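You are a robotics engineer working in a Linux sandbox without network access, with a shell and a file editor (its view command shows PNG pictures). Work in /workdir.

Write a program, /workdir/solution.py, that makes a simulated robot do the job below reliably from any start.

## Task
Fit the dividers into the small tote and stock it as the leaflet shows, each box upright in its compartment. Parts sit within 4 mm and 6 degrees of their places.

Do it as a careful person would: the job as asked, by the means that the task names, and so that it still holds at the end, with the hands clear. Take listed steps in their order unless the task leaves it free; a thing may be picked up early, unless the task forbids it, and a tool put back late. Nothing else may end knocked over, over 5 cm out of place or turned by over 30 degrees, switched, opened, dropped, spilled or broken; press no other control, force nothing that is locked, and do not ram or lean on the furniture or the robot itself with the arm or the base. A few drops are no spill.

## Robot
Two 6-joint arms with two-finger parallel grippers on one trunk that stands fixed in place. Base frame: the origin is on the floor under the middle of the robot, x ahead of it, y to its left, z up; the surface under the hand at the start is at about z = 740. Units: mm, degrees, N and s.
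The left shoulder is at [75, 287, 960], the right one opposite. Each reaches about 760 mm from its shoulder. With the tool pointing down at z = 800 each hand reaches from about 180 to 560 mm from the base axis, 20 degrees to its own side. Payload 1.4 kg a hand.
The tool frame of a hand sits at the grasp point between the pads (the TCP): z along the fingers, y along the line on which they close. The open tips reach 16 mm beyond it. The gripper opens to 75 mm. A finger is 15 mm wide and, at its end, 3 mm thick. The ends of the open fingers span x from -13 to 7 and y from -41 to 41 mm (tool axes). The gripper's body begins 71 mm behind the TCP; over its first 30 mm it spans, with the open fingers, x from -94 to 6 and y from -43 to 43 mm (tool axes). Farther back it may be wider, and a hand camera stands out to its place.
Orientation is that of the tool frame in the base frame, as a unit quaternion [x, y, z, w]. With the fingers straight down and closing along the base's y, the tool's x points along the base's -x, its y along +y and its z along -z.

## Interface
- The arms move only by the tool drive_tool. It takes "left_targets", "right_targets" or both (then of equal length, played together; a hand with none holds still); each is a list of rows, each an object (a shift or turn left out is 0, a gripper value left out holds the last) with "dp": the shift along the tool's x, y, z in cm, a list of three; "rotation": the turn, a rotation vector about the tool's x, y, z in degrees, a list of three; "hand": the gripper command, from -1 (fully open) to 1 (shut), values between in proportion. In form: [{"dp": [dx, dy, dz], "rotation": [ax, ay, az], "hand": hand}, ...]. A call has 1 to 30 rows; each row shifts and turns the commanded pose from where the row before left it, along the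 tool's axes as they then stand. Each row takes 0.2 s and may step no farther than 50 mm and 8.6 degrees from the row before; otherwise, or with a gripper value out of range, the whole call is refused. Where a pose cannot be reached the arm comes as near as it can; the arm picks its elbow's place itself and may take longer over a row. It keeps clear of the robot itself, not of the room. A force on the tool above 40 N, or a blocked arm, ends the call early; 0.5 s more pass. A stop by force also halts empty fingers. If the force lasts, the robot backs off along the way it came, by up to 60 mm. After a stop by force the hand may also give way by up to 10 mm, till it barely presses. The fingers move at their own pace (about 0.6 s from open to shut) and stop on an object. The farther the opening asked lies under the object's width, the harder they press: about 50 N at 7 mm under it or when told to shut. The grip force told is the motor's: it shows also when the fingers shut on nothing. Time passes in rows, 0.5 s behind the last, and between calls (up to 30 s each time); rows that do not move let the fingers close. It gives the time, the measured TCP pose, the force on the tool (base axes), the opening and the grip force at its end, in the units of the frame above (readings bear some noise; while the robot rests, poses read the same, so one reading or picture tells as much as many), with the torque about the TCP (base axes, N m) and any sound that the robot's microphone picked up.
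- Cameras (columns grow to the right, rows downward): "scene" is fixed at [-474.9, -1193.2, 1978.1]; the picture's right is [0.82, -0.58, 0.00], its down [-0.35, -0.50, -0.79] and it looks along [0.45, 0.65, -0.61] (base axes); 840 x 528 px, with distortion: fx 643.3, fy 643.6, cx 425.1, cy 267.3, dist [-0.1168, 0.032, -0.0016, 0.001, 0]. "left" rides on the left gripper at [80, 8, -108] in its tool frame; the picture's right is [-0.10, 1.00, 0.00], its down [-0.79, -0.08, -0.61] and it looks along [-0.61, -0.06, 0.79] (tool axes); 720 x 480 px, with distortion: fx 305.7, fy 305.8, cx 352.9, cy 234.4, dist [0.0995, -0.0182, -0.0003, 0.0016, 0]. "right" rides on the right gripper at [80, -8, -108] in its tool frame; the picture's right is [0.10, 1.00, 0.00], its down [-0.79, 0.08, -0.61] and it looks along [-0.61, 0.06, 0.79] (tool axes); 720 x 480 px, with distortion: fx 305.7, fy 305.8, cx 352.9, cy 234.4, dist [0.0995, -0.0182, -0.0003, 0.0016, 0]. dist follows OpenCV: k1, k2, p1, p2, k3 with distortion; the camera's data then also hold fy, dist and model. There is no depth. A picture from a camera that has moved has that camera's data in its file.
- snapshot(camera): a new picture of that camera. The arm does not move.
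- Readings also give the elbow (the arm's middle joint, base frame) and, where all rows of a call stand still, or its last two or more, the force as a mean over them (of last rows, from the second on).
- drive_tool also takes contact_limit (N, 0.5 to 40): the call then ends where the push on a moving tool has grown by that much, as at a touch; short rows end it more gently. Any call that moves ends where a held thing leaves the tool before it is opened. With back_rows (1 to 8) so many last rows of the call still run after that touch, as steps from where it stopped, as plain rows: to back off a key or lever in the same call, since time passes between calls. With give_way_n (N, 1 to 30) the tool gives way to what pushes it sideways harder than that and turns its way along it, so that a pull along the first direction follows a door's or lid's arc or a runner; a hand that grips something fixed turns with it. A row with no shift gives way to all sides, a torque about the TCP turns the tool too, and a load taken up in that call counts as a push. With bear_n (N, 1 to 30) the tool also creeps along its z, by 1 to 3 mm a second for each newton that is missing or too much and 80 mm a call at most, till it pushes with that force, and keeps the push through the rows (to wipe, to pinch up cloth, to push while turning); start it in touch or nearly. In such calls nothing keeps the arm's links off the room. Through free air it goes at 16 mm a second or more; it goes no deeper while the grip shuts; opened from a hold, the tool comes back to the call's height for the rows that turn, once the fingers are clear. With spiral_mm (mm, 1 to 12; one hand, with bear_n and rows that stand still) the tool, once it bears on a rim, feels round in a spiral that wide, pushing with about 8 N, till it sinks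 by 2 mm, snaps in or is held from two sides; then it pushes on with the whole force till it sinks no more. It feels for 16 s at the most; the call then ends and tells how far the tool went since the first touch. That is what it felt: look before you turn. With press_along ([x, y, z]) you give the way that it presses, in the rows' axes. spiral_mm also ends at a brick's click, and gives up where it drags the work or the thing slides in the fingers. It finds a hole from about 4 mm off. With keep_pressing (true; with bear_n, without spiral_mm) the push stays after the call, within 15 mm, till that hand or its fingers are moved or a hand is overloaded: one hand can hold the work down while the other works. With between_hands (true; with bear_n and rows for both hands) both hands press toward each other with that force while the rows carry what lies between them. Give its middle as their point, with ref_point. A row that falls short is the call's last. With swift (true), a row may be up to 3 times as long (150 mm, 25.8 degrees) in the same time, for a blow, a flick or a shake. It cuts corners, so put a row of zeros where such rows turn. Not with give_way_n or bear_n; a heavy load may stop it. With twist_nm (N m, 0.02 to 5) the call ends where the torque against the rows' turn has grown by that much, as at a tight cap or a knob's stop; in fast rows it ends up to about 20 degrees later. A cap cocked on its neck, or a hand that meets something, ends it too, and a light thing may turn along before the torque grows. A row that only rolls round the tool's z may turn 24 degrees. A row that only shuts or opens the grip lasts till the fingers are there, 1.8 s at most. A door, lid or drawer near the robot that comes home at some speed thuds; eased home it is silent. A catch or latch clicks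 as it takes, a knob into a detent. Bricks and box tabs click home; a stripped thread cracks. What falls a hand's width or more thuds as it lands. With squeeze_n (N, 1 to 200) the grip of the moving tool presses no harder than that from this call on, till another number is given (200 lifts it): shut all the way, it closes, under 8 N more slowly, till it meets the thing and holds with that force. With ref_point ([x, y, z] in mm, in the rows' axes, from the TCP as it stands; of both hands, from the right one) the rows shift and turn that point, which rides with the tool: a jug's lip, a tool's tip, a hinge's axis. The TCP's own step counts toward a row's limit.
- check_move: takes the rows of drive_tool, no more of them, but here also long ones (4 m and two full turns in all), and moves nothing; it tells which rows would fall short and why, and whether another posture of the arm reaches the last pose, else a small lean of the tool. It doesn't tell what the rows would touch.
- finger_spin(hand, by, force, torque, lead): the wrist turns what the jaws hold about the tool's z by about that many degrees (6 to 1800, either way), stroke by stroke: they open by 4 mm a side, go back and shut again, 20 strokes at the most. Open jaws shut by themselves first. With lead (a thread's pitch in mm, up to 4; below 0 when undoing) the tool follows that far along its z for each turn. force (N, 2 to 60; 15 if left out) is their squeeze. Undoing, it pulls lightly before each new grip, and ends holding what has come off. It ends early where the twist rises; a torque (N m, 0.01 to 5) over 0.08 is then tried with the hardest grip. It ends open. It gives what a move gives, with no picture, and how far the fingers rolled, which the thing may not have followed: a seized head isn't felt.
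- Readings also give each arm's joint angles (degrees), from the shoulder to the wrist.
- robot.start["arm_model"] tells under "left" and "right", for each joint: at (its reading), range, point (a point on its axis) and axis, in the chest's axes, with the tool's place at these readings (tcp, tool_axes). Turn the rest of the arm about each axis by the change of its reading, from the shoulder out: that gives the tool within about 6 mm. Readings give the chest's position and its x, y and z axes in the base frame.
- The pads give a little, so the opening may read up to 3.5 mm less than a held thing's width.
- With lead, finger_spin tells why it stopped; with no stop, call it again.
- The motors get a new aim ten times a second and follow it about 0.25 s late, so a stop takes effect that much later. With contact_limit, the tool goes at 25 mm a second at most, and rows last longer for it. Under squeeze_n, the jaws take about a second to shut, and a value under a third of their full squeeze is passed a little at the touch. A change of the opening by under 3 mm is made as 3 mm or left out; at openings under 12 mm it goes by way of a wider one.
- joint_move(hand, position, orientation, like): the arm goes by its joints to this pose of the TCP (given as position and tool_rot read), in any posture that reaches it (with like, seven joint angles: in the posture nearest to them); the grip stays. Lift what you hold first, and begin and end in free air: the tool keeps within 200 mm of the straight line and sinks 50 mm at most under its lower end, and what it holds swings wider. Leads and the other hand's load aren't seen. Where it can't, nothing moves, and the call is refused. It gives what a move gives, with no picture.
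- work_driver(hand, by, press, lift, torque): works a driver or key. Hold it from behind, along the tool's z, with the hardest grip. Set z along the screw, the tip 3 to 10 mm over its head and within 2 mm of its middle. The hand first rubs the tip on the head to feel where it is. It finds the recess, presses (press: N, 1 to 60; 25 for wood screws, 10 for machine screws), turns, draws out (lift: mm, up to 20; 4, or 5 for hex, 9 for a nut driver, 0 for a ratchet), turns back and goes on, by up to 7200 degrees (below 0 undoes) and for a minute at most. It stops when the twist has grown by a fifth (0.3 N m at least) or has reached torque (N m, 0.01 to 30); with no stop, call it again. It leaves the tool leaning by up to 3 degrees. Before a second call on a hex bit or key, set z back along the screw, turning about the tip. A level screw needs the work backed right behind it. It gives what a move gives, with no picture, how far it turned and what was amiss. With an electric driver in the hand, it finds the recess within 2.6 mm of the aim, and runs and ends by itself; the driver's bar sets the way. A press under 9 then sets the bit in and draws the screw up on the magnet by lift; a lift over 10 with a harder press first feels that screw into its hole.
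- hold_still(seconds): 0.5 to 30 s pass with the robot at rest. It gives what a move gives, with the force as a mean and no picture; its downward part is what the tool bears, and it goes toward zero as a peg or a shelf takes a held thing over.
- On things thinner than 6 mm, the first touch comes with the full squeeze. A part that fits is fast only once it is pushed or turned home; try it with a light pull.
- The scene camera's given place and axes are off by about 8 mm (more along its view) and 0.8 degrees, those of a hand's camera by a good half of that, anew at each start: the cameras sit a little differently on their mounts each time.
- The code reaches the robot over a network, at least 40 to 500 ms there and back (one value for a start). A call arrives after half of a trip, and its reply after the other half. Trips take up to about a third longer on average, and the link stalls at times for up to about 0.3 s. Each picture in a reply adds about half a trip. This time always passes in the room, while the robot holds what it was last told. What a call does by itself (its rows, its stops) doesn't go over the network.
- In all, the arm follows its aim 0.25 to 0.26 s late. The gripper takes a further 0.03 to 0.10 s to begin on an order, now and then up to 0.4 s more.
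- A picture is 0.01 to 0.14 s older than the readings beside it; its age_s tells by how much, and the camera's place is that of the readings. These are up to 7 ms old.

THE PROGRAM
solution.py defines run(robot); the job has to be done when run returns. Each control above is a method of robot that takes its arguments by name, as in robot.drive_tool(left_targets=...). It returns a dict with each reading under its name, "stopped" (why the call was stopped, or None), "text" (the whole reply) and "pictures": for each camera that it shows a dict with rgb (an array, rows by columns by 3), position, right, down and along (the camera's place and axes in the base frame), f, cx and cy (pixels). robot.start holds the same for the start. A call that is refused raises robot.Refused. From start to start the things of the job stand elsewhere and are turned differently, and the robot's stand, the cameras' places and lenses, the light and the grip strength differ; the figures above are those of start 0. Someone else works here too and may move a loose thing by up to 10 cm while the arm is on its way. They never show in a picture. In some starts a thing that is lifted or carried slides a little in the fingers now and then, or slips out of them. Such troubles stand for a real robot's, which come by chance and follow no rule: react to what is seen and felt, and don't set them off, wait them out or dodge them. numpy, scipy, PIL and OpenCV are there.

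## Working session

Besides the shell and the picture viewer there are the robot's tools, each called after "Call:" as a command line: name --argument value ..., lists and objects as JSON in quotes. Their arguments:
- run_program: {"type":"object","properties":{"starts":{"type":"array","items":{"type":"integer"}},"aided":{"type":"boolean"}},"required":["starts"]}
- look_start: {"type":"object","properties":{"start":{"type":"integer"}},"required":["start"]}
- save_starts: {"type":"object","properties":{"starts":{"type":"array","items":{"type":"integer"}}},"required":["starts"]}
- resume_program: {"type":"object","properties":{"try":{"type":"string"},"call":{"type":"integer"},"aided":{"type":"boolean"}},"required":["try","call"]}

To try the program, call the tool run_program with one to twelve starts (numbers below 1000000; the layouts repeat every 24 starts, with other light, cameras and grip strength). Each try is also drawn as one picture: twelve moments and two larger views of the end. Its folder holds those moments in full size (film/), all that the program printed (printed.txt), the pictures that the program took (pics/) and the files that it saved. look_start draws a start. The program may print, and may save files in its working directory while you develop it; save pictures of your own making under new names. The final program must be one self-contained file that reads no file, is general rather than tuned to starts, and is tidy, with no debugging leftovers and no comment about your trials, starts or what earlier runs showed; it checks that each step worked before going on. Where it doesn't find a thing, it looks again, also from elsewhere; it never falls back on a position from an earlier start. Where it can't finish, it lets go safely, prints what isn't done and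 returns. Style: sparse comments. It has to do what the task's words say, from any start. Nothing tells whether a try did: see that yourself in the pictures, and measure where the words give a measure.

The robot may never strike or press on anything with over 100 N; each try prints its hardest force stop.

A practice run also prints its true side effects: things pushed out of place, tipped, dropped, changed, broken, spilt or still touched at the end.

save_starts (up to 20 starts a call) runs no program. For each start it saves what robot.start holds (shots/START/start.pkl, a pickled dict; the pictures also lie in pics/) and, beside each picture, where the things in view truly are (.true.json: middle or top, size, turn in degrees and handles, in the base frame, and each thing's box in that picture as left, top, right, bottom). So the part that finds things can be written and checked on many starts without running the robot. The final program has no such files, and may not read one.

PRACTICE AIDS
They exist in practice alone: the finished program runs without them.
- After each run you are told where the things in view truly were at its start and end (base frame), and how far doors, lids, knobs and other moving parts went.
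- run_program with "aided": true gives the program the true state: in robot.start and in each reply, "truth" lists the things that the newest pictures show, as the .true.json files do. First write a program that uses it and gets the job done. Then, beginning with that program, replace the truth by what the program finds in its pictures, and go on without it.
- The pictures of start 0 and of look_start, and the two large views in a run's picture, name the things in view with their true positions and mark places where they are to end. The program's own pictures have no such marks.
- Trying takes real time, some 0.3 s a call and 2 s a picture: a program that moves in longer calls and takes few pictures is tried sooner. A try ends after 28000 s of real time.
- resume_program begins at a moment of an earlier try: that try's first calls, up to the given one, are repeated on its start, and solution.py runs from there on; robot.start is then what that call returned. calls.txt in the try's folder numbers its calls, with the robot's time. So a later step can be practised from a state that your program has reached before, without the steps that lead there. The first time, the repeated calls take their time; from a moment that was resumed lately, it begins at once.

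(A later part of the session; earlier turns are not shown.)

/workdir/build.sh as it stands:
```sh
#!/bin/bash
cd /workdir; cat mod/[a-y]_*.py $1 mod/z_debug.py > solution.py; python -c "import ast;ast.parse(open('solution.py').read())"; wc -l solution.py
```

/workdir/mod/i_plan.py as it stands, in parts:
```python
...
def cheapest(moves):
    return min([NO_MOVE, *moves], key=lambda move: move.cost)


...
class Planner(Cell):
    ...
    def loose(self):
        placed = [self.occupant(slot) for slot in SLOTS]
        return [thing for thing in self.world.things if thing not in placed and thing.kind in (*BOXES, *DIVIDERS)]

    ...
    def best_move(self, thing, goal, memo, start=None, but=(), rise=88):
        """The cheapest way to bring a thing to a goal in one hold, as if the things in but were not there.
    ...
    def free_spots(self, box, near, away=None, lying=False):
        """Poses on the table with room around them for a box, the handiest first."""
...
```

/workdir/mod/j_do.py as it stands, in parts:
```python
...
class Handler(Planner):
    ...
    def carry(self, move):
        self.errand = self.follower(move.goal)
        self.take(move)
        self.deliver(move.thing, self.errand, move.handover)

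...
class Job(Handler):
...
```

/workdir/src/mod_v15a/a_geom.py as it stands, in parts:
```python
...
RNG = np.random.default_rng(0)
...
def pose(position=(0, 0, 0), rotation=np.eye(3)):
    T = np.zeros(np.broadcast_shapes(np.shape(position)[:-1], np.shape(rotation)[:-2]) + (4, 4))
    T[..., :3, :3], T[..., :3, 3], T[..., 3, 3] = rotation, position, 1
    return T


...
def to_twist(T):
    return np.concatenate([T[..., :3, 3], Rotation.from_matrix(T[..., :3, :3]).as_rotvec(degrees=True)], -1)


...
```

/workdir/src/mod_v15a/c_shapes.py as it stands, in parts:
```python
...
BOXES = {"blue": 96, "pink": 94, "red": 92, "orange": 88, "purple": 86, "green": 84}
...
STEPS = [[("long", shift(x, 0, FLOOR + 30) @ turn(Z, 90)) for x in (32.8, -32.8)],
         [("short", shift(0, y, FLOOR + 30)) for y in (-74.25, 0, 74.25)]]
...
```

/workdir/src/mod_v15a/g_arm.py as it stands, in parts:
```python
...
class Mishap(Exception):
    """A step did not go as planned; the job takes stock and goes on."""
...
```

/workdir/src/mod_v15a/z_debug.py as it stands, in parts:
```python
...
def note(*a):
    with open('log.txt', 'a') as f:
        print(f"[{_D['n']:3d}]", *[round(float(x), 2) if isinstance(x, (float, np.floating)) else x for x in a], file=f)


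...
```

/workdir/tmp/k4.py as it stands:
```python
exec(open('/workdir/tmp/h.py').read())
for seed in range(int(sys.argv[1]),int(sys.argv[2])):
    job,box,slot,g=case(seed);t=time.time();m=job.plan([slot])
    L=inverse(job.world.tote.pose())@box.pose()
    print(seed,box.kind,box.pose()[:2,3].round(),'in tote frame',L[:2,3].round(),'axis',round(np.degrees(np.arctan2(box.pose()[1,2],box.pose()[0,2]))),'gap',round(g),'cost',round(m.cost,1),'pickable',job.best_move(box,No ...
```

```bash
cd /workdir && cat > tmp/t_lie.py <<'E'

del STEPS[:2]
_strain = Planner.strain
_T = dict(n=0, force=False)


def _strain2(self, arm, thing, T, grasps, rise, but=(), least=1):
    cost = _strain(self, arm, thing, T, grasps, rise, but, least)
    if _T['force'] and thing.fallen and not thing.held and np.allclose(T, thing.pose()):
        roll, yaw = abs(grasps[:, 0, 1]).max() > 0.1, abs(grasps[:, 2, 1]).max() > 0.1
        if not (yaw if _T['n'] % 2 else roll):
            cost = cost + np.inf
    return cost


Planner.strain = _strain2
_fill = Job.fill


def _fill2(self, slots):
    if not any(t.fallen for t in self.world.things):
        if _T['n'] >= 6:
            del STEPS[:]
            self.inspected = True
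            return
        _T['n'] += 1
        boxes = [b for b in self.loose() if b.kind in BOXES]
        for k in RNG.permutation(len(boxes)):
            box, memo = boxes[k], {}
            moves = [self.best_move(box, stop, memo) for stop in self.free_spots(box, box.pose()[:2, 3], lying=True)[:40]]
            moves = [m for m in moves if m.cost < 30]
            if moves:
                move = moves[RNG.integers(len(moves))]
                note('TEST lay', _T['n'], box.kind, move.arm.side, to_twist(move.goal))
                self.carry(move)
                _T['force'] = True
                return
        return
    box = next(t for t in self.world.things if t.fallen)
    memo = {}
    stops = self.free_spots(box, box.pose()[:2, 3])
    move = cheapest(self.best_move(box, stop, memo) for stop in stops[:30])
    if not move.arm:
        move = cheapest(self.best_move(box, stop, memo) for stop in self.free_spots(box, box.pose()[:2, 3], lying=True)[:30])
    if not move.arm:
        note('TEST no forced way')
        if not _T['force']: raise Mishap('no way')
        _T['force'] = False
        return
    note('TEST pick', _T['n'], box.kind, move.arm.side, move.cost, 'grasp y axis', move.grasp[:3, 1], move.grasp[:3, 3], 'to', to_twist(move.goal))
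    self.focus = box.pose()
    self.carry(move)
    note('TEST done', to_twist(box.pose()))
    _T['force'] = False


Job.fill = _fill2
E
./build.sh tmp/t_lie.py; (nohup python tmp/k4.py 60 130 > tmp/k4c.txt 2>&1 &)
```

```text
2542 solution.py
```

Call:
run_program --starts '[0,5,8,13]' --aided true

```text
start 0: the program ran to its end; ended at 1386 s after 461 calls; force stops 0; side effects: none; picture: runs/033_start0/film.png
truly, at the start (base frame, mm): small tote middle [454.0, -41.0, 775.0], turned 90.0 degrees; long divider middle [186.0, -32.0, 776.0], turned -91.0 degrees; long divider middle [230.0, -33.0, 776.0], turned -91.0 degrees; short divider middle [358.0, 251.0, 776.0], turned -82.0 degrees; short divider middle [401.0, 257.0, 776.0], turned -82.0 degrees; short divider middle [445.0, 263.0, 776.0], turned -82.0 degrees; candle bulb box middle [204.0, -234.0, 788.0], turned 155.0 degrees; candle bulb box middle [629.0, 240.0, 788.0], turned 171.0 degrees; gauze box middle [285.0, -278.0, 787.0], turned -3.0 degrees; loose tea box middle [294.0, -73.0, 786.0], turned -171.0 degrees; hand cream box middle [430.0, -327.0, 784.0], turned 92.0 degrees; ear plug box middle [549.0, -481.0, 783.0], turned 164.0 degrees; loose tea box middle [272.0, 449.0, 786.0], turned -160.0 degrees; hand cream box middle [389.0, -258.0, 784.0], turned -94.0 degrees; ear plug box middle [348.0, -418.0, 783.0], turned 125.0 degrees; small battery box middle [602.0, -359.0, 782.0], turned -41.0 degrees
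truly, at the end (base frame, mm): small tote middle [454.0, -41.0, 775.0], turned 90.0 degrees; long divider middle [186.0, -32.0, 776.0], turned -91.0 degrees; long divider middle [230.0, -33.0, 776.0], turned -91.0 degrees; short divider middle [358.0, 251.0, 776.0], turned -82.0 degrees; short divider middle [401.0, 257.0, 776.0], turned -82.0 degrees; short divider middle [445.0, 263.0, 776.0], turned -82.0 degrees; candle bulb box middle [204.0, -234.0, 788.0], turned 155.0 degrees; candle bulb box middle [629.0, 240.0, 788.0], turned 171.0 degrees; gauze box middle [285.0, -278.0, 787.0], turned -3.0 degrees; loose tea box middle [294.0, -73.0, 786.0], turned -171.0 degrees; hand cream box middle [430.0, -327.0, 784.0], turned 92.0 degrees; ear plug box middle [549.0, -481.0, 783.0], turned 164.0 degrees; loose tea box middle [272.0, 449.0, 786.0], turned -160.0 degrees; hand cream box middle [389.0, -258.0, 784.0], turned -94.0 degrees; ear plug box middle [357.0, -434.0, 783.0], turned 120.0 degrees; small battery box middle [550.0, -404.0, 766.0], turned -90.0 degrees
the green box does not go down to its place
the green box does not go down to its place
the green box does not go down to its place
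the green box does not go down to its place
the green box does not go down to its place
the green box does not go down to its place
the green box does not go down to its place
the green box does not go down to its place
the green box does not go down to its place
Not in place: long divider, long divider, short divider, short divider, short divider, blue box, blue box, pink box, red box, orange box, purple box, red box, orange box, purple box, green box, green box
pictures 182 calls 461 sim 1386.1 real 1091

start 5: the program ran to its end; ended at 1124 s after 405 calls; force stops 0; side effects: none; picture: runs/033_start5/film.png
truly, at the start (base frame, mm): small tote middle [455.0, 41.0, 775.0], turned 94.0 degrees; long divider middle [245.0, -16.0, 776.0], turned -80.0 degrees; long divider middle [288.0, -8.0, 776.0], turned -80.0 degrees; short divider middle [467.0, 337.0, 776.0], turned -68.0 degrees; short divider middle [507.0, 353.0, 776.0], turned -68.0 degrees; short divider middle [548.0, 370.0, 776.0], turned -68.0 degrees; candle bulb box middle [311.0, -328.0, 788.0], turned 28.0 degrees; candle bulb box middle [264.0, 224.0, 788.0], turned 147.0 degrees; gauze box middle [605.0, -380.0, 787.0], turned 44.0 degrees; loose tea box middle [244.0, -437.0, 786.0], turned 143.0 degrees; hand cream box middle [513.0, -208.0, 784.0], turned -117.0 degrees; ear plug box middle [426.0, -484.0, 783.0], turned 20.0 degrees; loose tea box middle [291.0, 365.0, 786.0], turned -119.0 degrees; hand cream box middle [419.0, -197.0, 784.0], turned 39.0 degrees; ear plug box middle [419.0, -336.0, 783.0], turned 94.0 degrees; small battery box middle [635.0, -260.0, 782.0], turned -65.0 degrees
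truly, at the end (base frame, mm): small tote middle [455.0, 41.0, 775.0], turned 94.0 degrees; long divider middle [245.0, -16.0, 776.0], turned -80.0 degrees; long divider middle [288.0, -8.0, 776.0], turned -80.0 degrees; short divider middle [467.0, 337.0, 776.0], turned -68.0 degrees; short divider middle [507.0, 353.0, 776.0], turned -68.0 degrees; short divider middle [548.0, 370.0, 776.0], turned -68.0 degrees; candle bulb box middle [294.0, -279.0, 788.0], turned 35.0 degrees; candle bulb box middle [264.0, 224.0, 788.0], turned 147.0 degrees; gauze box middle [610.0, -382.0, 787.0], turned 46.0 degrees; loose tea box middle [244.0, -437.0, 786.0], turned 143.0 degrees; hand cream box middle [513.0, -208.0, 784.0], turned -117.0 degrees; ear plug box middle [456.0, -466.0, 783.0], turned 53.0 degrees; loose tea box middle [294.0, 367.0, 786.0], turned 149.0 degrees; hand cream box middle [419.0, -197.0, 784.0], turned 39.0 degrees; ear plug box middle [419.0, -336.0, 783.0], turned 94.0 degrees; small battery box middle [532.0, -303.0, 782.0], turned -19.0 degrees
the fingers do not get round the green box
Not in place: long divider, long divider, short divider, short divider, short divider, blue box, blue box, pink box, red box, orange box, purple box, red box, orange box, purple box, green box, green box
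pictures 149 calls 405 sim 1124.1 real 954

start 8: the program ran to its end; ended at 1447 s after 461 calls; force stops 0; side effects: none; picture: runs/033_start8/film.png
truly, at the start (base frame, mm): small tote middle [575.0, 45.0, 775.0], turned -78.0 degrees; long divider middle [340.0, 16.0, 776.0], turned -96.0 degrees; long divider middle [384.0, 11.0, 776.0], turned -96.0 degrees; short divider middle [474.0, 342.0, 776.0], turned -93.0 degrees; short divider middle [518.0, 340.0, 776.0], turned -93.0 degrees; short divider middle [562.0, 338.0, 776.0], turned -93.0 degrees; candle bulb box middle [316.0, -274.0, 788.0], turned -165.0 degrees; candle bulb box middle [652.0, 377.0, 788.0], turned 176.0 degrees; gauze box middle [480.0, -265.0, 787.0], turned -157.0 degrees; loose tea box middle [340.0, -384.0, 786.0], turned -92.0 degrees; hand cream box middle [671.0, -185.0, 784.0], turned 143.0 degrees; ear plug box middle [570.0, -274.0, 783.0], turned 140.0 degrees; loose tea box middle [362.0, 255.0, 786.0], turned -74.0 degrees; hand cream box middle [686.0, -364.0, 784.0], turned -140.0 degrees; ear plug box middle [397.0, -189.0, 783.0], turned -108.0 degrees; small battery box middle [792.0, -348.0, 782.0], turned 179.0 degrees
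truly, at the end (base frame, mm): small tote middle [575.0, 45.0, 775.0], turned -78.0 degrees; long divider middle [340.0, 16.0, 776.0], turned -96.0 degrees; long divider middle [384.0, 11.0, 776.0], turned -96.0 degrees; short divider middle [474.0, 342.0, 776.0], turned -93.0 degrees; short divider middle [518.0, 340.0, 776.0], turned -93.0 degrees; short divider middle [562.0, 338.0, 776.0], turned -93.0 degrees; candle bulb box middle [316.0, -274.0, 788.0], turned -165.0 degrees; candle bulb box middle [652.0, 377.0, 788.0], turned 176.0 degrees; gauze box middle [439.0, -410.0, 766.0], turned 146.0 degrees; loose tea box middle [340.0, -384.0, 786.0], turned -92.0 degrees; hand cream box middle [671.0, -185.0, 784.0], turned 143.0 degrees; ear plug box middle [570.0, -274.0, 783.0], turned 140.0 degrees; loose tea box middle [362.0, 255.0, 786.0], turned -74.0 degrees; hand cream box middle [686.0, -364.0, 784.0], turned -140.0 degrees; ear plug box middle [443.0, -173.0, 783.0], turned -5.0 degrees; small battery box middle [792.0, -348.0, 782.0], turned 179.0 degrees
the fingers do not get round the green box
the green box is not seen at its place
the green box is not where it was
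the green box is not where it was
the pink box is not where it was
Not in place: long divider, long divider, short divider, short divider, short divider, blue box, blue box, pink box, red box, orange box, purple box, red box, orange box, purple box, green box, green box
pictures 168 calls 461 sim 1447.1 real 1057

start 13: the program ran to its end; ended at 1363 s after 494 calls; force stops 0; side effects: none; picture: runs/033_start13/film.png
truly, at the start (base frame, mm): small tote middle [550.0, -47.0, 775.0], turned -90.0 degrees; long divider middle [336.0, -67.0, 776.0], turned -101.0 degrees; long divider middle [379.0, -76.0, 776.0], turned -101.0 degrees; short divider middle [566.0, 290.0, 776.0], turned -116.0 degrees; short divider middle [606.0, 270.0, 776.0], turned -116.0 degrees; short divider middle [645.0, 251.0, 776.0], turned -116.0 degrees; candle bulb box middle [650.0, -350.0, 788.0], turned 160.0 degrees; candle bulb box middle [404.0, 177.0, 788.0], turned -92.0 degrees; gauze box middle [648.0, -258.0, 787.0], turned 55.0 degrees; loose tea box middle [459.0, -258.0, 786.0], turned 98.0 degrees; hand cream box middle [520.0, -412.0, 784.0], turned -76.0 degrees; ear plug box middle [528.0, -574.0, 783.0], turned 90.0 degrees; loose tea box middle [427.0, 268.0, 786.0], turned 72.0 degrees; hand cream box middle [395.0, -354.0, 784.0], turned 49.0 degrees; ear plug box middle [360.0, -582.0, 783.0], turned 16.0 degrees; small battery box middle [361.0, -464.0, 782.0], turned 120.0 degrees
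truly, at the end (base frame, mm): small tote middle [550.0, -47.0, 775.0], turned -90.0 degrees; long divider middle [336.0, -67.0, 776.0], turned -101.0 degrees; long divider middle [379.0, -76.0, 776.0], turned -101.0 degrees; short divider middle [566.0, 290.0, 776.0], turned -116.0 degrees; short divider middle [606.0, 270.0, 776.0], turned -116.0 degrees; short divider middle [645.0, 251.0, 776.0], turned -116.0 degrees; candle bulb box middle [650.0, -350.0, 788.0], turned 160.0 degrees; candle bulb box middle [404.0, 177.0, 788.0], turned -92.0 degrees; gauze box middle [648.0, -258.0, 787.0], turned 55.0 degrees; loose tea box middle [459.0, -258.0, 786.0], turned 98.0 degrees; hand cream box middle [546.0, -337.0, 784.0], turned 63.0 degrees; ear plug box middle [528.0, -574.0, 783.0], turned 90.0 degrees; loose tea box middle [427.0, 268.0, 786.0], turned 72.0 degrees; hand cream box middle [395.0, -354.0, 784.0], turned 49.0 degrees; ear plug box middle [399.0, -561.0, 783.0], turned 23.0 degrees; small battery box middle [361.0, -464.0, 782.0], turned 120.0 degrees
right arm: stopped in row 27 (right hand): the held thing left the tool; the commanded pose is now the measured one
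Not in place: long divider, long divider, short divider, short divider, short divider, blue box, blue box, pink box, red box, orange box, purple box, red box, orange box, purple box, green box, green box
pictures 181 calls 494 sim 1363.0 real 1105
```

```bash
cd /workdir; for s in 0 5 8 13; do echo == $s; grep -E "TEST|MISHAP|RETRY|grip|hold|SET|down|STOPPED|SOUND" runs/033_start$s/log.txt | cut -c1-200; done; cat tmp/k4c.txt | awk '{print}' | grep -c . ; grep "inf\|False" tmp/k4c.txt
```

```text
== 0
[ 13] TEST lay 1 purple right [ 365.   -425.    766.     74.01   66.1   -74.01]
[ 16] grip 50.4
[ 17] hold 50.4 [ -0.13   0.06  34.17   0.01 128.88   0.14] False
[ 18] hold 50.4 [ -0.85   0.11  34.49  -0.01 128.78   0.09] False
[ 21] down [ 0.81 -0.9   2.12 -0.14 -0.04 -0.08]
[ 22] SET [1.2  0.96 0.89 0.06 0.69 0.23]
[ 23] TEST pick 1 purple right 25.02 grasp y axis [-0.   -0.96 -0.29] [-0.   -1.89 19.39] to [ 365.   -425.    783.     -0.     -0.   -147.91]
[ 26] grip 52.4
[ 27] hold 52.2 [   0.26    2.02   24.24   -0.68 -127.43    0.63] False
[ 28] hold 50.7 [   0.21    0.46   24.61   -0.19 -128.16    0.59] False
[ 31] down [-0.83 -0.66  3.71  0.15  0.01 -0.34]
[ 32] SET [ 4.27  1.42  0.    0.    0.   -1.47]
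[ 32] TEST done [ 362.13 -428.47  783.     -0.     -0.   -149.38]
[ 32] TEST lay 2 green right [ 530.   -335.    766.    -70.19   68.7    70.19]
[ 35] grip 51.9
[ 36] hold 51.9 [-16.65   0.13  31.34   0.12 108.98   0.22] False
[ 37] hold 51.9 [-17.16   0.02  31.17   0.03 108.99   0.17] False
[ 40] down [-0.6  -0.2   2.77  0.08  0.12 -0.13]
[ 41] SET [ 1.16  0.17 -0.17 -0.39 -0.47  0.1 ]
[ 42] TEST pick 2 green right 30.17 grasp y axis [-0.31 -0.95  0.  ] [-13.31   4.33 -24.  ] to [ 530.   -335.    766.    -57.13   76.23   57.13]
[ 45] grip 60.6
[ 46] hold 51.9 [  38.45   -1.21  -30.77   -7.01 -104.67   -9.97] False
[ 47] hold 51.9 [  38.74   -0.98  -30.46   -6.99 -104.74  -10.  ] False
[ 51] RETRY <run_path>.Mishap: the green box does not go down to its place
[ 52] hold 51.9 [  41.35   -1.19  -27.94   -6.32 -105.65   -9.78] False
[ 53] hold 51.9 [  41.48   -1.09  -27.98   -6.08 -105.41   -9.62] False
[ 56] RETRY <run_path>.Mishap: the green box does not go down to its place
[ 57] hold 51.9 [  41.21   -0.93  -27.68   -5.77 -104.87   -9.49] False
[ 58] hold 51.9 [  41.29   -1.06  -27.57   -5.77 -104.88   -9.52] False
[ 61] RETRY <run_path>.Mishap: the green box does not go down to its place
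[ 61] MISHAP the green box does not go down to its place 
[ 62] hold 51.9 [  42.45   -0.8   -26.76   -5.31 -105.21   -9.5 ] False
[ 63] hold 51.9 [  42.62   -0.81  -26.66   -5.24 -105.12   -9.38] False
[ 67] RETRY <run_path>.Mishap: the green box does not go down to its place
[ 68] hold 51.9 [  47.77   -1.46  -26.45   -4.58 -106.74   -9.13] False
[ 69] hold 51.9 [  47.83   -1.57  -26.43   -4.59 -106.73   -9.07] False
[ 72] RETRY <run_path>.Mishap: the green box does not go down to its place
[ 73] hold 51.9 [  47.91   -1.48  -26.12   -4.38 -106.47   -8.96] False
[ 74] hold 51.9 [  47.8    -1.47  -26.2    -4.31 -106.26   -8.97] False
[ 77] RETRY <run_path>.Mishap: the green box does not go down to its place
[ 77] MISHAP the green box does not go down to its place 
[ 78] hold 51.9 [  47.62   -1.31  -26.46   -4.25 -105.71   -8.7 ] False
[ 79] hold 51.9 [  47.67   -1.19  -26.53   -4.16 -105.3    -8.75] False
[ 82] RETRY <run_path>.Mishap: the green box does not go down to its place
[ 83] hold 51.9 [  48.29   -1.32  -26.04   -4.18 -105.26   -8.72] False
[ 84] hold 51.9 [  48.5    -1.27  -25.79   -4.19 -105.31   -8.72] False
[ 87] RETRY <run_path>.Mishap: the green box does not go down to its place
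[ 88] hold 51.9 [  48.45   -1.35  -25.72   -4.08 -105.6    -8.63] False
[ 89] hold 51.9 [  48.42   -1.35  -25.67   -4.08 -105.57   -8.63] False
[ 92] RETRY <run_path>.Mishap: the green box does not go down to its place
[ 92] MISHAP the green box does not go down to its place 
[ 93] hold 51.9 [  48.49   -1.25  -25.59   -4.06 -105.28   -8.41] False
[ 94] hold 51.9 [  48.3    -1.37  -25.79   -4.09 -105.09   -8.47] False
[ 97] RETRY <run_path>.Mishap: the green box does not go down to its place
[ 98] hold 51.9 [  48.64   -1.44  -25.57   -4.1  -105.08   -8.37] False
[ 99] hold 51.9 [  48.54   -1.44  -25.61   -4.1  -105.     -8.37] False
[102] RETRY <run_path>.Mishap: the green box does not go down to its place
[103] hold 51.9 [  48.47   -1.35  -25.8    -4.1  -104.21   -8.22] False
[104] hold 51.9 [  48.31   -1.38  -25.6    -4.12 -104.14   -8.21] False
[107] RETRY <run_path>.Mishap: the green box does not go down to its place
[107] MISHAP the green box does not go down to its place 
[108] hold 51.9 [  49.11   -1.36  -25.06   -4.16 -104.25   -8.18] False
[109] hold 51.9 [  49.02   -1.4   -25.14   -4.16 -104.09   -8.07] False
[112] RETRY <run_path>.Mishap: the green box does not go down to its place
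[113] hold 51.9 [  49.14   -1.28  -25.13   -4.3  -103.93   -7.84] False
[114] hold 51.9 [  49.04   -1.59  -25.15   -4.28 -103.96   -7.81] False
[117] RETRY <run_path>.Mishap: the green box does not go down to its place
[118] hold 51.9 [  48.96   -1.44  -25.44   -3.96 -103.21   -7.72] False
[119] hold 51.9 [  49.26   -1.49  -25.05   -3.99 -103.35   -7.69] False
[122] RETRY <run_path>.Mishap: the green box does not go down to its place
[122] MISHAP the green box does not go down to its place 
[123] hold 51.9 [  49.1    -1.26  -25.05   -4.22 -102.87   -7.44] False
[124] hold 51.9 [  49.25   -1.16  -25.11   -4.1  -102.61   -7.43] False
[127] RETRY <run_path>.Mishap: the green box does not go down to its place
[128] hold 52.1 [  49.33   -1.16  -24.87   -3.82 -102.78   -7.42] False
[129] hold 52.1 [  49.35   -1.03  -24.93   -3.86 -102.88   -7.38] False
[132] RETRY <run_path>.Mishap: the green box does not go down to its place
[133] hold 52.1 [  49.24   -0.68  -25.04   -3.69 -102.45   -7.21] False
[134] hold 52.1 [  49.37   -0.55  -24.92   -3.45 -102.53   -7.36] False
[137] RETRY <run_path>.Mishap: the green box does not go down to its place
[137] MISHAP the green box does not go down to its place 
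[138] hold 52.1 [  49.47   -0.66  -24.74   -3.55 -102.19   -7.4 ] False
[139] hold 52.1 [  49.68   -0.65  -24.68   -3.57 -102.28   -7.4 ] False
[142] RETRY <run_path>.Mishap: the green box does not go down to its place
[143] hold 52.1 [  50.29   -0.46  -24.43   -3.6  -102.02   -7.38] False
[144] hold 52.1 [  50.53   -0.64  -24.17   -3.63 -102.27   -7.38] False
[147] RETRY <run_path>.Mishap: the green box does not go down to its place
[148] hold 52.1 [  50.84   -0.55  -24.07   -3.55 -101.93   -7.49] False
[149] hold 52.1 [  50.7    -0.53  -23.89   -3.48 -101.9    -7.38] False
[152] RETRY <run_path>.Mishap: the green box does not go down to its place
[152] MISHAP the green box does not go down to its place 
[153] hold 51.9 [  55.07   -0.51  -23.56   -3.28 -102.35   -7.61] False
[154] hold 51.9 [  55.03   -0.77  -23.58   -3.2  -102.2    -7.74] False
[157] RETRY <run_path>.Mishap: the green box does not go down to its place
[158] hold 51.9 [  55.75   -0.86  -23.11   -3.02 -102.23   -8.15] False
[159] hold 51.9 [  55.66   -1.04  -22.72   -3.01 -102.33   -8.18] False
[162] RETRY <run_path>.Mishap: the green box does not go down to its place
[163] hold 51.9 [  55.58   -1.22  -23.05   -3.02 -102.17   -8.11] False
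[164] hold 51.9 [  55.54   -1.33  -23.02   -3.14 -102.28   -8.06] False
[167] RETRY <run_path>.Mishap: the green box does not go down to its place
[167] MISHAP the green box does not go down to its place 
[168] hold 51.9 [  56.23   -0.94  -22.5    -3.   -102.3    -8.03] False
[169] hold 51.9 [  56.8    -0.83  -22.08   -2.97 -102.22   -8.15] False
[172] RETRY <run_path>.Mishap: the green box does not go down to its place
[173] hold 51.9 [  56.65   -0.99  -22.37   -3.06 -101.56   -8.06] False
[174] hold 51.9 [  56.84   -0.89  -22.16   -3.03 -101.49   -8.06] False
[177] RETRY <run_path>.Mishap: the green box does not go down to its place
[178] hold 51.9 [  57.12   -0.9   -22.13   -2.94 -101.26   -8.31] False
[179] hold 51.9 [  56.97   -0.86  -22.34   -2.98 -101.13   -8.35] False
[182] RETRY <run_path>.Mishap: the green box does not go down to its place
[182] MISHAP the green box does not go down to its place 
[182] STOPPED stopped in row 5 (right hand): the force on the tool changed by as much as was asked; the commanded pose now lies on the row's line, as far along as the tool got
== 5
[ 10] TEST lay 1 green right [ 515.   -305.    766.     72.04   67.47  -72.04]
[ 13] grip 51.9
[ 14] hold 51.9 [ -1.9    0.09  33.53  -0.02 129.29  -0.06] False
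[ 15] hold 51.9 [ -1.54   0.11  33.87  -0.01 129.44  -0.08] False
[ 19] down [-0.35 -0.38  1.82 -0.25  0.09 -0.  ]
[ 20] SET [ 0.68 -0.56  0.5  -0.16  0.16 -0.69]
[ 21] TEST pick 1 green right 25.88 grasp y axis [-0.   -0.96 -0.29] [-14.    -2.22   2.01] to [ 515.   -305.    766.   -115.44   22.07  115.44]
[ 24] grip 56.6
[ 25] hold 54.3 [  15.76    0.99    2.47   -3.61 -106.19    5.1 ] False
[ 26] hold 54.3 [  15.84    0.98    2.44   -3.59 -106.03    5.18] False
[ 29] down [-0.75  0.15  3.51  0.02  0.05  0.  ]
[ 30] SET [-0.37  0.03  0.59  0.37  0.02  0.25]
[ 30] TEST done [ 514.47 -304.75  765.63  -16.87  -88.81  -16.5 ]
[ 30] TEST pick 1 green right 34.72 grasp y axis [0.   0.96 0.29] [14.   -1.89 19.39] to [ 530.   -305.    782.      0.      0.     74.54]
[ 33] MISHAP the fingers do not get round the green box 
[ 34] TEST pick 1 green right 11.69 grasp y axis [0. 1. 0.] [14.    0.   31.67] to [ 530.   -290.    782.     -0.     -0.   -107.66]
[ 37] grip 51.9
[ 38] hold 51.9 [  13.35    0.23   33.67    0.05 -126.75    0.59] False
[ 39] hold 51.9 [  13.43    0.2    33.61    0.07 -126.61    0.62] False
[ 44] down [ 0.23 -1.13  3.58  0.05 -0.04 -0.2 ]
[ 45] SET [ 2.69 -0.14  0.    0.    0.   -0.6 ]
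[ 45] TEST done [ 529.05 -292.52  782.     -0.     -0.   -108.26]
[ 45] TEST lay 2 purple right [ 485.   -425.    766.     69.61   69.07  -69.61]
[ 48] grip 50.5
[ 49] hold 50.5 [ -2.05   0.49  29.28  -0.   109.15  -0.03] False
[ 50] hold 50.5 [ -1.8    0.51  29.3    0.02 109.16  -0.03] False
[ 53] down [ 0.66 -0.41  4.66 -0.1  -0.03  0.12]
[ 54] SET [ 1.24  1.1   0.37 -0.14 -0.18 -0.77]
[ 55] TEST pick 2 purple right 25.28 grasp y axis [-0.31  0.95  0.  ] [-13.31  -4.33   5.67] to [ 455.   -455.    783.      0.      0.     55.21]
[ 58] grip 59.0
[ 59] hold 54.2 [-19.57  -1.11   6.79  -9.41 126.36   5.  ] False
[ 60] hold 54.1 [-18.88  -0.99   6.51  -9.36 126.25   5.12] False
[ 63] down [ 0.87 -1.01  3.41 -0.31 -0.17  0.01]
[ 64] SET [-0.86 -1.21  0.    0.    0.   -0.9 ]
[ 64] TEST done [ 455.5  -456.39  783.      0.      0.     54.31]
[ 64] TEST lay 3 green right [ 350.   -425.    766.     82.67   59.52  -82.67]
[ 67] grip 51.9
[ 68] hold 51.9 [ -8.36   0.18  32.27   0.08 129.45   0.02] False
[ 69] hold 51.9 [ -8.74   0.28  32.61   0.13 129.36  -0.1 ] False
[ 72] down [ 0.1  -0.85  4.01 -0.18 -0.13 -0.13]
[ 73] SET [ 1.6   0.48  0.57 -0.12  0.89 -0.5 ]
[ 74] TEST pick 3 green right 24.27 grasp y axis [ 0.    0.96 -0.29] [ 0.   -1.89  5.95] to [ 365.   -425.    782.      0.      0.    139.66]
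[ 77] grip 52.7
[ 78] hold 52.5 [  0.82  -0.02  10.05  -0.86 124.95  -1.53] False
[ 79] hold 52.4 [  1.62   0.13  10.03  -0.69 125.    -1.65] False
[ 82] down [-0.65 -0.52  3.16 -0.11  0.07  0.31]
[ 83] SET [0.68 0.28 0.   0.   0.   0.6 ]
[ 83] TEST done [ 365.23 -424.3   782.      0.      0.     50.26]
[ 83] TEST lay 4 blue right [ 260.   -320.    766.    -51.84   78.75   51.84]
[ 86] grip 50.6
[ 87] hold 50.5 [ -1.19   0.37  36.76   0.15 115.     0.05] False
[ 88] hold 50.5 [ -3.65   0.31  38.01   0.06 115.89   0.13] False
[ 91] down [-0.66  0.47  3.87 -0.09  0.18 -0.1 ]
[ 92] SET [ 0.79  0.59  0.99  0.12  0.65 -1.23]
[ 93] TEST pick 4 blue right 25.47 grasp y axis [0.31 0.95 0.  ] [-13.31   4.33   5.67] to [ 290.  -275.   788.     0.     0.   -55.5]
[ 96] grip 59.2
[ 97] hold 54.3 [-19.7    1.76   5.02   9.5  125.79  -4.61] False
[ 98] hold 54.3 [-19.79   1.76   5.07   9.6  125.63  -4.74] False
[101] down [ 0.5   1.03  3.18  0.31 -0.17  0.07]
[102] SET [-1.26  1.41  0.    0.    0.    1.21]
[102] TEST done [ 290.45 -273.16  788.      0.      0.    -54.29]
[102] TEST lay 5 green right [ 350.   -425.    766.     66.47   71.04  -66.47]
[105] grip 51.9
[106] hold 51.9 [ -1.45   0.41  30.44   0.05 122.43   0.22] False
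[107] hold 51.9 [ -2.14   0.14  33.62  -0.11 123.58   0.18] False
[110] down [ 0.63 -0.38  2.99 -0.05 -0.18 -0.05]
[111] SET [ 0.51  1.5   1.28  0.3  -0.7   0.02]
[111] TEST pick 5 green right 25.59 grasp y axis [0.   0.96 0.29] [-14.     1.65  21.1 ] to [ 365.   -410.    782.     -0.     -0.   -101.82]
[114] grip 58.9
[115] hold 54.1 [-18.91  -2.17  29.78   3.58 139.7    8.27] False
[116] hold 53.1 [-18.34  -2.07  30.54   2.69 139.82   7.58] False
[122] down [ 0.93  0.6   3.2   0.03 -0.38 -0.12]
[123] SET [-2.1   0.53  0.    0.    0.   -1.04]
[123] TEST done [ 365.95 -408.05  782.     -0.     -0.   -102.86]
[123] TEST lay 6 red left [290.   340.   766.   -84.49  58.    84.49]
[127] grip 51.0
[128] hold 51.0 [-12.24  -0.19  39.82  -0.11 136.16  -0.01] False
[129] hold 51.0 [-12.21  -0.15  39.83  -0.1  136.16  -0.04] False
[135] down [-0.97 -0.3   3.62  0.05  0.06  0.07]
[136] SET [ 1.03  0.91 -0.69 -0.14 -0.06  0.38]
[137] TEST pick 6 red left 25.14 grasp y axis [0.31 0.95 0.  ] [-13.31   4.33   5.67] to [275.   370.   786.     0.     0.   141.81]
[140] grip 59.5
[141] hold 54.8 [-29.93   3.58   5.08  10.26 126.47  -5.01] False
[142] hold 54.8 [-29.91   3.73   5.17  10.35 126.62  -5.04] False
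[146] down [ 0.65 -1.    4.16  0.03 -0.28 -0.04]
[147] SET [0.52 3.53 0.   0.   0.   8.16]
[147] TEST done [277.59 372.45 786.     0.     0.   -30.03]
== 8
[ 10] TEST lay 1 green right [ 500.   -455.    766.    -65.11   71.86   65.11]
[ 13] grip 52.1
[ 14] hold 52.1 [ -1.76  -0.08  28.24  -0.09 109.18  -0.03] False
[ 15] hold 52.1 [ -1.43  -0.08  28.36  -0.08 109.16  -0.06] False
[ 18] down [ 0.36  0.04  3.02  0.08 -0.12 -0.22]
[ 19] SET [ 1.16 -0.32  0.46  0.31  0.47 -0.28]
[ 20] TEST pick 1 green right 25.14 grasp y axis [ 0.    0.96 -0.29] [-14.    -1.89   5.95] to [ 485.   -440.    782.      0.      0.    -65.73]
[ 23] MISHAP the fingers do not get round the green box 
[ 24] TEST pick 1 green right 30.74 grasp y axis [0.   0.96 0.29] [-14.     1.89  19.95] to [ 455.   -440.    782.      0.      0.    173.23]
[ 27] MISHAP the green box is not seen at its place 
[ 29] TEST pick 1 green right 23.98 grasp y axis [-0.96  0.    0.29] [-1.65  0.   -6.6 ] to [ 515.   -470.    766.     49.09   79.95  -49.09]
[ 33] MISHAP the green box is not where it was 
[ 34] TEST pick 1 green right 24.6 grasp y axis [-0.96  0.    0.29] [ -1.37 -14.    -7.46] to [ 515.   -440.    766.     43.17   82.29  -43.17]
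[ 35] MISHAP the green box is not where it was 
[ 36] TEST pick 1 green right 23.98 grasp y axis [-0.96  0.    0.29] [-1.65  0.   -6.6 ] to [ 560.   -455.    766.     34.1    85.23  -34.1 ]
[ 39] grip 53.6
[ 40] hold 53.6 [-0.46  1.33 -8.23  2.55 45.93  2.08] False
[ 41] hold 53.6 [-0.76  1.26 -8.37  2.81 45.4   2.16] False
[ 44] down [-0.08 -0.74  3.25 -0.1  -0.2  -0.01]
[ 45] SET [-0.7  -0.25 -0.41 -1.36 -0.08 -0.42]
[ 45] TEST done [ 559.52 -454.9   766.7    32.71   85.61  -33.38]
[ 45] TEST pick 1 green right 3.73 grasp y axis [0. 1. 0.] [ 0.    0.   -6.85] to [ 515.   -470.    766.     70.06   68.78  -70.06]
[ 48] grip 52.1
[ 49] hold 52.1 [ 0.64  0.11 -8.17 -0.03 45.03 -0.12] False
[ 50] hold 52.1 [ 0.76  0.05 -8.77  0.04 45.93 -0.21] False
[ 55] down [-0.71  0.98  4.11 -0.01  0.11 -0.05]
[ 56] SET [-1.21 -1.25 -1.61  0.23 -0.61 -0.58]
[ 56] TEST done [ 513.78 -468.37  767.21   69.5    68.65  -70.96]
[ 56] TEST pick 1 green right 26.33 grasp y axis [-0.31  0.95  0.  ] [-13.31  -4.33  18.16] to [ 545.   -470.    782.      0.      0.    173.44]
[ 59] grip 60.8
[ 60] hold 52.1 [-33.04  -2.37  19.89 -10.76 124.24   7.65] False
[ 61] hold 52.1 [-33.3   -2.26  20.14 -10.63 124.79   7.63] False
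[ 65] down [-0.48  0.77  2.86  0.04  0.09  0.1 ]
[ 66] SET [-1.91  6.15  0.    0.    0.   10.84]
[ 66] TEST done [ 543.81 -463.67  782.      0.      0.      4.27]
[ 66] TEST lay 2 pink right [ 470.   -365.    766.     75.24   65.24  -75.24]
[ 69] grip 50.5
[ 70] hold 50.5 [ -6.97   0.22  39.16  -0.15 128.59  -0.08] False
[ 71] hold 50.5 [ -7.     0.17  39.22  -0.15 128.58  -0.04] False
[ 76] down [ 0.22 -0.74  3.82 -0.23 -0.18  0.07]
[ 77] SET [-0.38  0.66  0.83 -0.05  0.33  0.05]
[ 78] TEST pick 2 pink right 25.14 grasp y axis [ 0.31 -0.95  0.  ] [-13.31  -4.33   5.67] to [ 470.   -365.    787.      0.      0.    160.75]
[ 81] grip 57.8
[ 82] hold 52.8 [  22.1     1.19    7.07    8.6  -126.16    4.03] False
[ 83] hold 52.8 [  22.61    1.23    7.64    8.65 -126.21    4.06] False
[ 88] down [-0.11 -1.19  1.82 -0.3  -0.32  0.2 ]
[ 89] SET [2.2  1.44 0.   0.   0.   0.65]
[ 89] TEST done [ 470.63 -367.55  787.     -0.     -0.   -108.59]
[ 89] TEST lay 3 purple right [ 440.   -170.    766.     76.24   64.51  -76.24]
[ 93] grip 50.5
[ 94] hold 50.5 [ -1.09  -0.09  31.92  -0.04 108.69   0.01] False
[ 95] hold 50.5 [ -1.22   0.08  31.61  -0.02 108.85  -0.01] False
[ 98] down [ 0.5  -0.44  3.59 -0.1   0.   -0.19]
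[ 99] SET [ 1.44  0.46  0.52  0.25 -0.45 -0.36]
[100] TEST pick 3 purple right 23.98 grasp y axis [-0.   -0.96 -0.29] [-0.   -1.65  6.6 ] to [ 440.   -170.    783.      0.      0.     83.63]
[103] grip 50.9
[104] hold 50.9 [  -1.52    1.48    3.63   -0.93 -135.77    1.12] False
[105] hold 50.9 [  -1.09    2.39    3.45   -0.53 -135.7     0.98] False
[108] down [-0.97 -0.99  1.93 -0.05 -0.12  0.26]
[109] SET [2.46 2.75 0.   0.   0.   1.48]
[109] TEST done [ 442.46 -172.75  783.     -0.     -0.    -94.89]
[109] TEST lay 4 pink right [ 455.   -290.    766.     71.26   67.99  -71.26]
[112] grip 50.5
[113] hold 50.5 [ -1.3    0.05  37.98   0.   121.59   0.05] False
[114] hold 50.5 [ -1.43   0.1   37.99  -0.01 121.62   0.01] False
[118] down [-0.06 -0.82  3.57 -0.06 -0.03  0.08]
[119] SET [-0.48 -0.11  0.86  0.06  0.14 -0.07]
[119] TEST pick 4 pink right 24.85 grasp y axis [ 0.31 -0.95  0.  ] [-13.31  -4.33   6.85] to [ 455.   -365.    787.      0.      0.    -77.61]
[124] grip 58.5
[125] hold 53.2 [  23.86    0.88    8.08   10.38 -134.42    4.17] False
[126] hold 53.2 [  24.09    0.97    8.     11.05 -134.3     4.16] False
[130] down [ 0.2   1.05  3.5  -0.18 -0.16  0.02]
[131] SET [-1.19  0.51  0.    0.    0.   -0.25]
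[131] TEST done [ 454.76 -366.27  787.      0.      0.    102.14]
[131] TEST lay 5 green right [ 530.   -470.    766.     98.69   44.2   -98.69]
[134] grip 52.1
[135] hold 52.1 [ -1.27  -0.1   32.56  -0.21 128.95  -0.19] False
[136] hold 52.1 [ -0.6   -0.04  32.48  -0.23 129.08  -0.29] False
[141] down [ 0.75 -0.44  2.2   0.02 -0.49 -0.05]
[142] SET [ 0.9   0.89 -0.22  0.1   0.76 -0.03]
[142] TEST pick 5 green right 24.83 grasp y axis [-0.   -0.96 -0.29] [-0.   -1.65 20.6 ] to [ 560.   -455.    782.      0.      0.      4.49]
[145] grip 53.2
[146] hold 52.8 [  -4.39    0.74   21.77   -0.16 -135.19    1.62] False
[147] hold 52.8 [  -4.45    0.82   22.02    0.19 -135.02    1.76] False
[151] down [ 0.43 -0.7   3.7   0.14 -0.1   0.09]
[152] SET [-3.57  0.64  0.    0.    0.    0.61]
[152] TEST done [ 559.64 -458.61  782.      0.      0.     95.1 ]
[152] TEST lay 6 pink right [ 440.   -410.    766.     93.14   50.03  -93.14]
[155] grip 50.5
[156] hold 50.5 [-13.44  -0.07  39.17   0.   136.09  -0.03] False
[157] hold 50.5 [-13.48  -0.01  39.18  -0.06 136.04  -0.18] False
[163] down [-0.55  0.02  3.42  0.26  0.2   0.08]
[164] SET [ 1.13 -0.47 -1.19  0.11  3.06  0.08]
[164] TEST pick 6 pink right 24.85 grasp y axis [-0.31 -0.95  0.  ] [-13.31   4.33   6.85] to [ 455.   -425.    787.      0.      0.     40.81]
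[168] MISHAP the pink box is not where it was 
== 13
[ 10] TEST lay 1 purple right [ 410.   -545.    766.     78.82   62.58  -78.82]
[ 14] grip 50.5
[ 15] hold 50.5 [ -1.12   0.09  30.22   0.04 109.09   0.08] False
[ 16] hold 50.5 [ -1.22   0.13  30.08   0.08 109.21   0.08] False
[ 20] down [ 0.22 -1.03  2.36 -0.24 -0.08 -0.02]
[ 21] SET [ 0.47  0.63  1.08 -0.06 -0.42 -0.56]
[ 22] TEST pick 1 purple right 24.27 grasp y axis [0.   0.96 0.29] [0.   1.89 5.95] to [ 395.   -560.    783.      0.      0.     -1.52]
[ 25] grip 50.7
[ 26] hold 50.7 [ -2.45  -0.43  11.93   0.2  128.49   0.35] False
[ 27] hold 50.7 [ -1.6   -0.3   11.67   0.21 128.45   0.33] False
[ 32] down [-0.7   0.18  3.84  0.08 -0.13  0.21]
[ 33] SET [-0.83  0.21  0.    0.    0.    0.18]
[ 33] TEST done [ 394.18 -559.76  783.      0.      0.     -1.34]
[ 33] TEST lay 3 purple right [ 380.   -560.    766.    119.38   15.52 -119.38]
[ 37] grip 50.5
[ 38] hold 50.5 [ -1.26  -0.14  34.5   -0.05 128.86  -0.18] False
[ 39] hold 50.5 [ -2.22  -0.18  34.44  -0.16 128.78  -0.27] False
[ 42] down [-0.38  0.78  2.45 -0.05 -0.15  0.12]
[ 43] SET [ 1.36 -0.85  0.02  0.03 -0.09  0.  ]
[ 43] TEST pick 3 purple right 24.27 grasp y axis [ 0.    0.96 -0.29] [ 0.   -1.89  5.95] to [ 410.   -560.    783.      0.      0.    -15.18]
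[ 46] grip 50.7
[ 47] hold 50.7 [  1.85  -0.12   1.75  -0.11 126.51  -0.06] False
[ 48] hold 50.7 [  2.76  -0.04   1.75  -0.17 126.27  -0.05] False
[ 54] down [-0.21  0.27  3.61  0.01 -0.27  0.3 ]
[ 55] SET [-0.5   0.8   0.    0.    0.    0.62]
[ 55] TEST done [ 409.73 -559.09  783.      0.      0.    -14.55]
[ 55] TEST lay 4 purple right [ 395.   -545.    766.    113.44   25.15 -113.44]
[ 58] grip 50.5
[ 59] hold 50.5 [ -0.27  -0.05  34.49  -0.04 129.06   0.14] False
[ 60] hold 50.5 [ -0.79  -0.15  34.36  -0.07 129.21   0.19] False
[ 63] down [ 0.24 -0.16  4.07 -0.28 -0.12  0.07]
[ 64] SET [ 1.61  0.3  -0.65 -0.04  0.19 -0.08]
[ 64] TEST pick 4 purple right 24.6 grasp y axis [-0.31 -0.95  0.  ] [-13.31   4.33   7.66] to [ 425.  -515.   783.     0.     0.   144.2]
[ 67] grip 58.7
[ 68] hold 55.9 [  14.97   -0.65   10.29  -11.27 -144.66   -3.65] False
[ 68] STOPPED stopped in row 27 (right hand): the held thing left the tool; the commanded pose is now the measured one
[ 68] RETRY <run_path>.Mishap: right arm: stopped in row 27 (right hand): the held thing left the tool; the commanded pose is now the measured one
[ 68] MISHAP right arm: stopped in row 27 (right hand): the held thing left the tool; the commanded pose is now the measured one 
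[ 71] TEST pick 4 purple right 26.95 grasp y axis [-0.95  0.31  0.  ] [  4.33  13.31 -30.16] to [ 410.   -545.    766.    -29.94   86.34   29.94]
[ 74] grip 58.7
[ 75] hold 54.2 [ 19.97  -2.25 -31.08  -3.03 -61.69  -7.79] False
[ 76] hold 54.1 [ 20.54  -2.17 -30.85  -2.71 -61.65  -8.02] False
[ 79] down [ 0.28 -0.46  3.52 -0.15 -0.09  0.09]
[ 80] SET [-1.51 -0.07 -2.2   0.25  0.3   0.24]
[ 80] TEST done [ 408.22 -546.31  764.49 -104.75  -36.34 -105.15]
[ 80] TEST pick 4 purple right 3.73 grasp y axis [ 0. -1.  0.] [ 0.   -0.   -6.85] to [ 395.   -560.    766.     -5.14   89.89    5.14]
[ 84] grip 50.7
[ 85] hold 50.7 [ 0.    0.01 -6.74  0.04 45.63 -0.01] False
[ 86] hold 50.7 [-0.3   0.01 -6.91 -0.04 45.13  0.01] False
[ 89] down [-0.14 -0.15  3.2   0.04 -0.25 -0.11]
[ 90] SET [-0.26 -0.02 -0.2  -0.04  0.28 -0.17]
[ 90] TEST done [ 394.8  -560.04  766.26   -5.32   90.16    5.03]
[ 90] TEST pick 4 purple right 3.73 grasp y axis [0. 1. 0.] [ 0.    0.   -6.85] to [ 410.   -560.    766.    -26.63   87.11   26.63]
[ 93] grip 50.7
[ 94] hold 50.7 [ 0.31 -0.11 -6.74 -0.12 45.03  0.05] False
[ 95] hold 50.7 [ 0.18 -0.06 -6.83 -0.2  44.85  0.02] False
[101] down [-0.78 -0.26  3.25  0.15  0.02  0.1 ]
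[102] SET [ 0.03  0.4  -0.78 -0.12 -0.19 -0.15]
[102] TEST done [ 409.13 -560.11  765.97  -26.78   86.87   26.64]
[102] TEST pick 4 purple right 3.73 grasp y axis [0. 1. 0.] [ 0.    0.   -6.85] to [ 410.   -545.    766.    -12.94   89.32   12.94]
[105] grip 50.7
[106] hold 50.7 [ 1.7  -0.05 -8.6  -0.18 44.74  0.26] False
[107] hold 50.7 [ 1.78 -0.01 -8.5  -0.24 44.87  0.26] False
[110] down [-0.64  0.17  3.1   0.14 -0.33  0.27]
[111] SET [-0.22  0.32 -0.87 -0.45 -0.23 -0.11]
[111] TEST done [ 409.08 -544.94  766.22  -13.34   89.04   13.22]
[111] TEST pick 4 purple right 3.73 grasp y axis [0. 1. 0.] [ 0.    0.   -6.85] to [ 410.   -545.    766.    -11.01   89.51   11.01]
[114] grip 50.7
[115] hold 50.7 [-0.79 -0.09 -8.09 -0.12 44.51 -0.12] False
[116] hold 50.7 [-0.96 -0.1  -8.24 -0.18 44.22 -0.16] False
[119] down [-0.88  0.63  2.82  0.1  -0.07  0.12]
[120] SET [-0.16  0.86 -0.33 -0.21  0.41 -0.08]
[120] TEST done [ 409.47 -544.25  766.16  -11.29   89.89   11.08]
[120] TEST pick 4 purple right 3.73 grasp y axis [0. 1. 0.] [ 0.    0.   -6.85] to [ 395.   -560.    766.    -38.43   83.92   38.43]
[123] grip 50.7
[124] hold 50.7 [ 1.7  -0.04 -7.58 -0.13 44.92  0.13] False
[125] hold 50.7 [ 1.88 -0.07 -7.49 -0.22 45.33  0.14] False
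[128] down [-0.62  0.6   2.58  0.65 -0.08  0.14]
[129] SET [ 0.56  1.12  0.89 -0.24 -0.16 -0.11]
[129] TEST done [ 394.73 -558.59  765.44  -38.63   83.67   38.57]
[129] TEST pick 4 purple right 7.72 grasp y axis [0. 1. 0.] [-14.     0.     5.67] to [ 410.   -545.    783.     -0.     -0.   -151.45]
[132] grip 50.7
[133] hold 50.7 [-12.7   -0.2    6.2   -0.16 125.97   0.05] False
[134] hold 50.7 [-12.49  -0.19   6.04  -0.14 125.89   0.02] False
[139] down [-0.65 -1.15  3.68 -0.04 -0.26 -0.01]
[140] SET [-2.18 -0.52  0.    0.    0.    1.16]
[140] TEST done [ 408.33 -546.5   783.      0.      0.     29.7 ]
[140] TEST lay 5 purple right [ 365.   -560.    766.    118.47   17.09 -118.47]
[143] grip 50.5
[144] hold 50.5 [ -0.52   0.09  32.97   0.07 128.87   0.19] False
[145] hold 50.5 [ -1.49   0.03  32.89  -0.03 128.83   0.13] False
[148] down [-0.76 -0.19  2.66  0.15  0.03  0.  ]
[149] SET [ 1.59  0.04  0.46  0.13  0.09 -0.23]
[149] TEST pick 5 purple right 24.27 grasp y axis [ 0.    0.96 -0.29] [ 0.   -1.89  5.95] to [ 380.   -560.    783.      0.      0.    111.67]
[152] grip 50.8
[153] hold 50.8 [  0.7   -0.21   6.22  -0.39 125.91  -0.65] False
[154] hold 50.8 [  1.12  -0.18   6.3   -0.66 125.79  -0.97] False
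[157] down [ 0.19  0.15  4.01 -0.04  0.02  0.  ]
[158] SET [0.37 0.58 0.   0.   0.   0.79]
[158] TEST done [ 380.13 -559.32  783.      0.      0.     22.46]
[158] TEST lay 6 orange right [ 530.  -350.   766.    96.    47.1  -96. ]
[161] grip 52.9
[162] hold 51.3 [ -4.44   0.1   35.78   0.95 129.67  -0.72] False
[163] hold 51.3 [ -5.28   0.06  36.11   0.92 129.29  -0.67] False
[166] down [-0.95  0.24  3.61  0.13  0.04 -0.03]
[167] SET [ 0.12 -0.75  0.7   0.28  0.03 -0.1 ]
[168] TEST pick 6 orange right 25.42 grasp y axis [0.31 0.95 0.  ] [-13.31   4.33   5.67] to [ 530.   -335.    784.      0.      0.    150.85]
[171] grip 59.7
[172] hold 55.3 [-21.68   1.8    5.75   9.97 126.6   -5.64] False
[173] hold 55.3 [-21.62   1.64   5.74   9.9  126.75  -5.75] False
[178] down [-0.5  -0.4   4.68  0.08  0.01  0.04]
[179] SET [-2.49  0.44  0.    0.    0.    1.48]
[179] TEST done [ 528.4  -336.96  784.      0.      0.     62.32]
70
```

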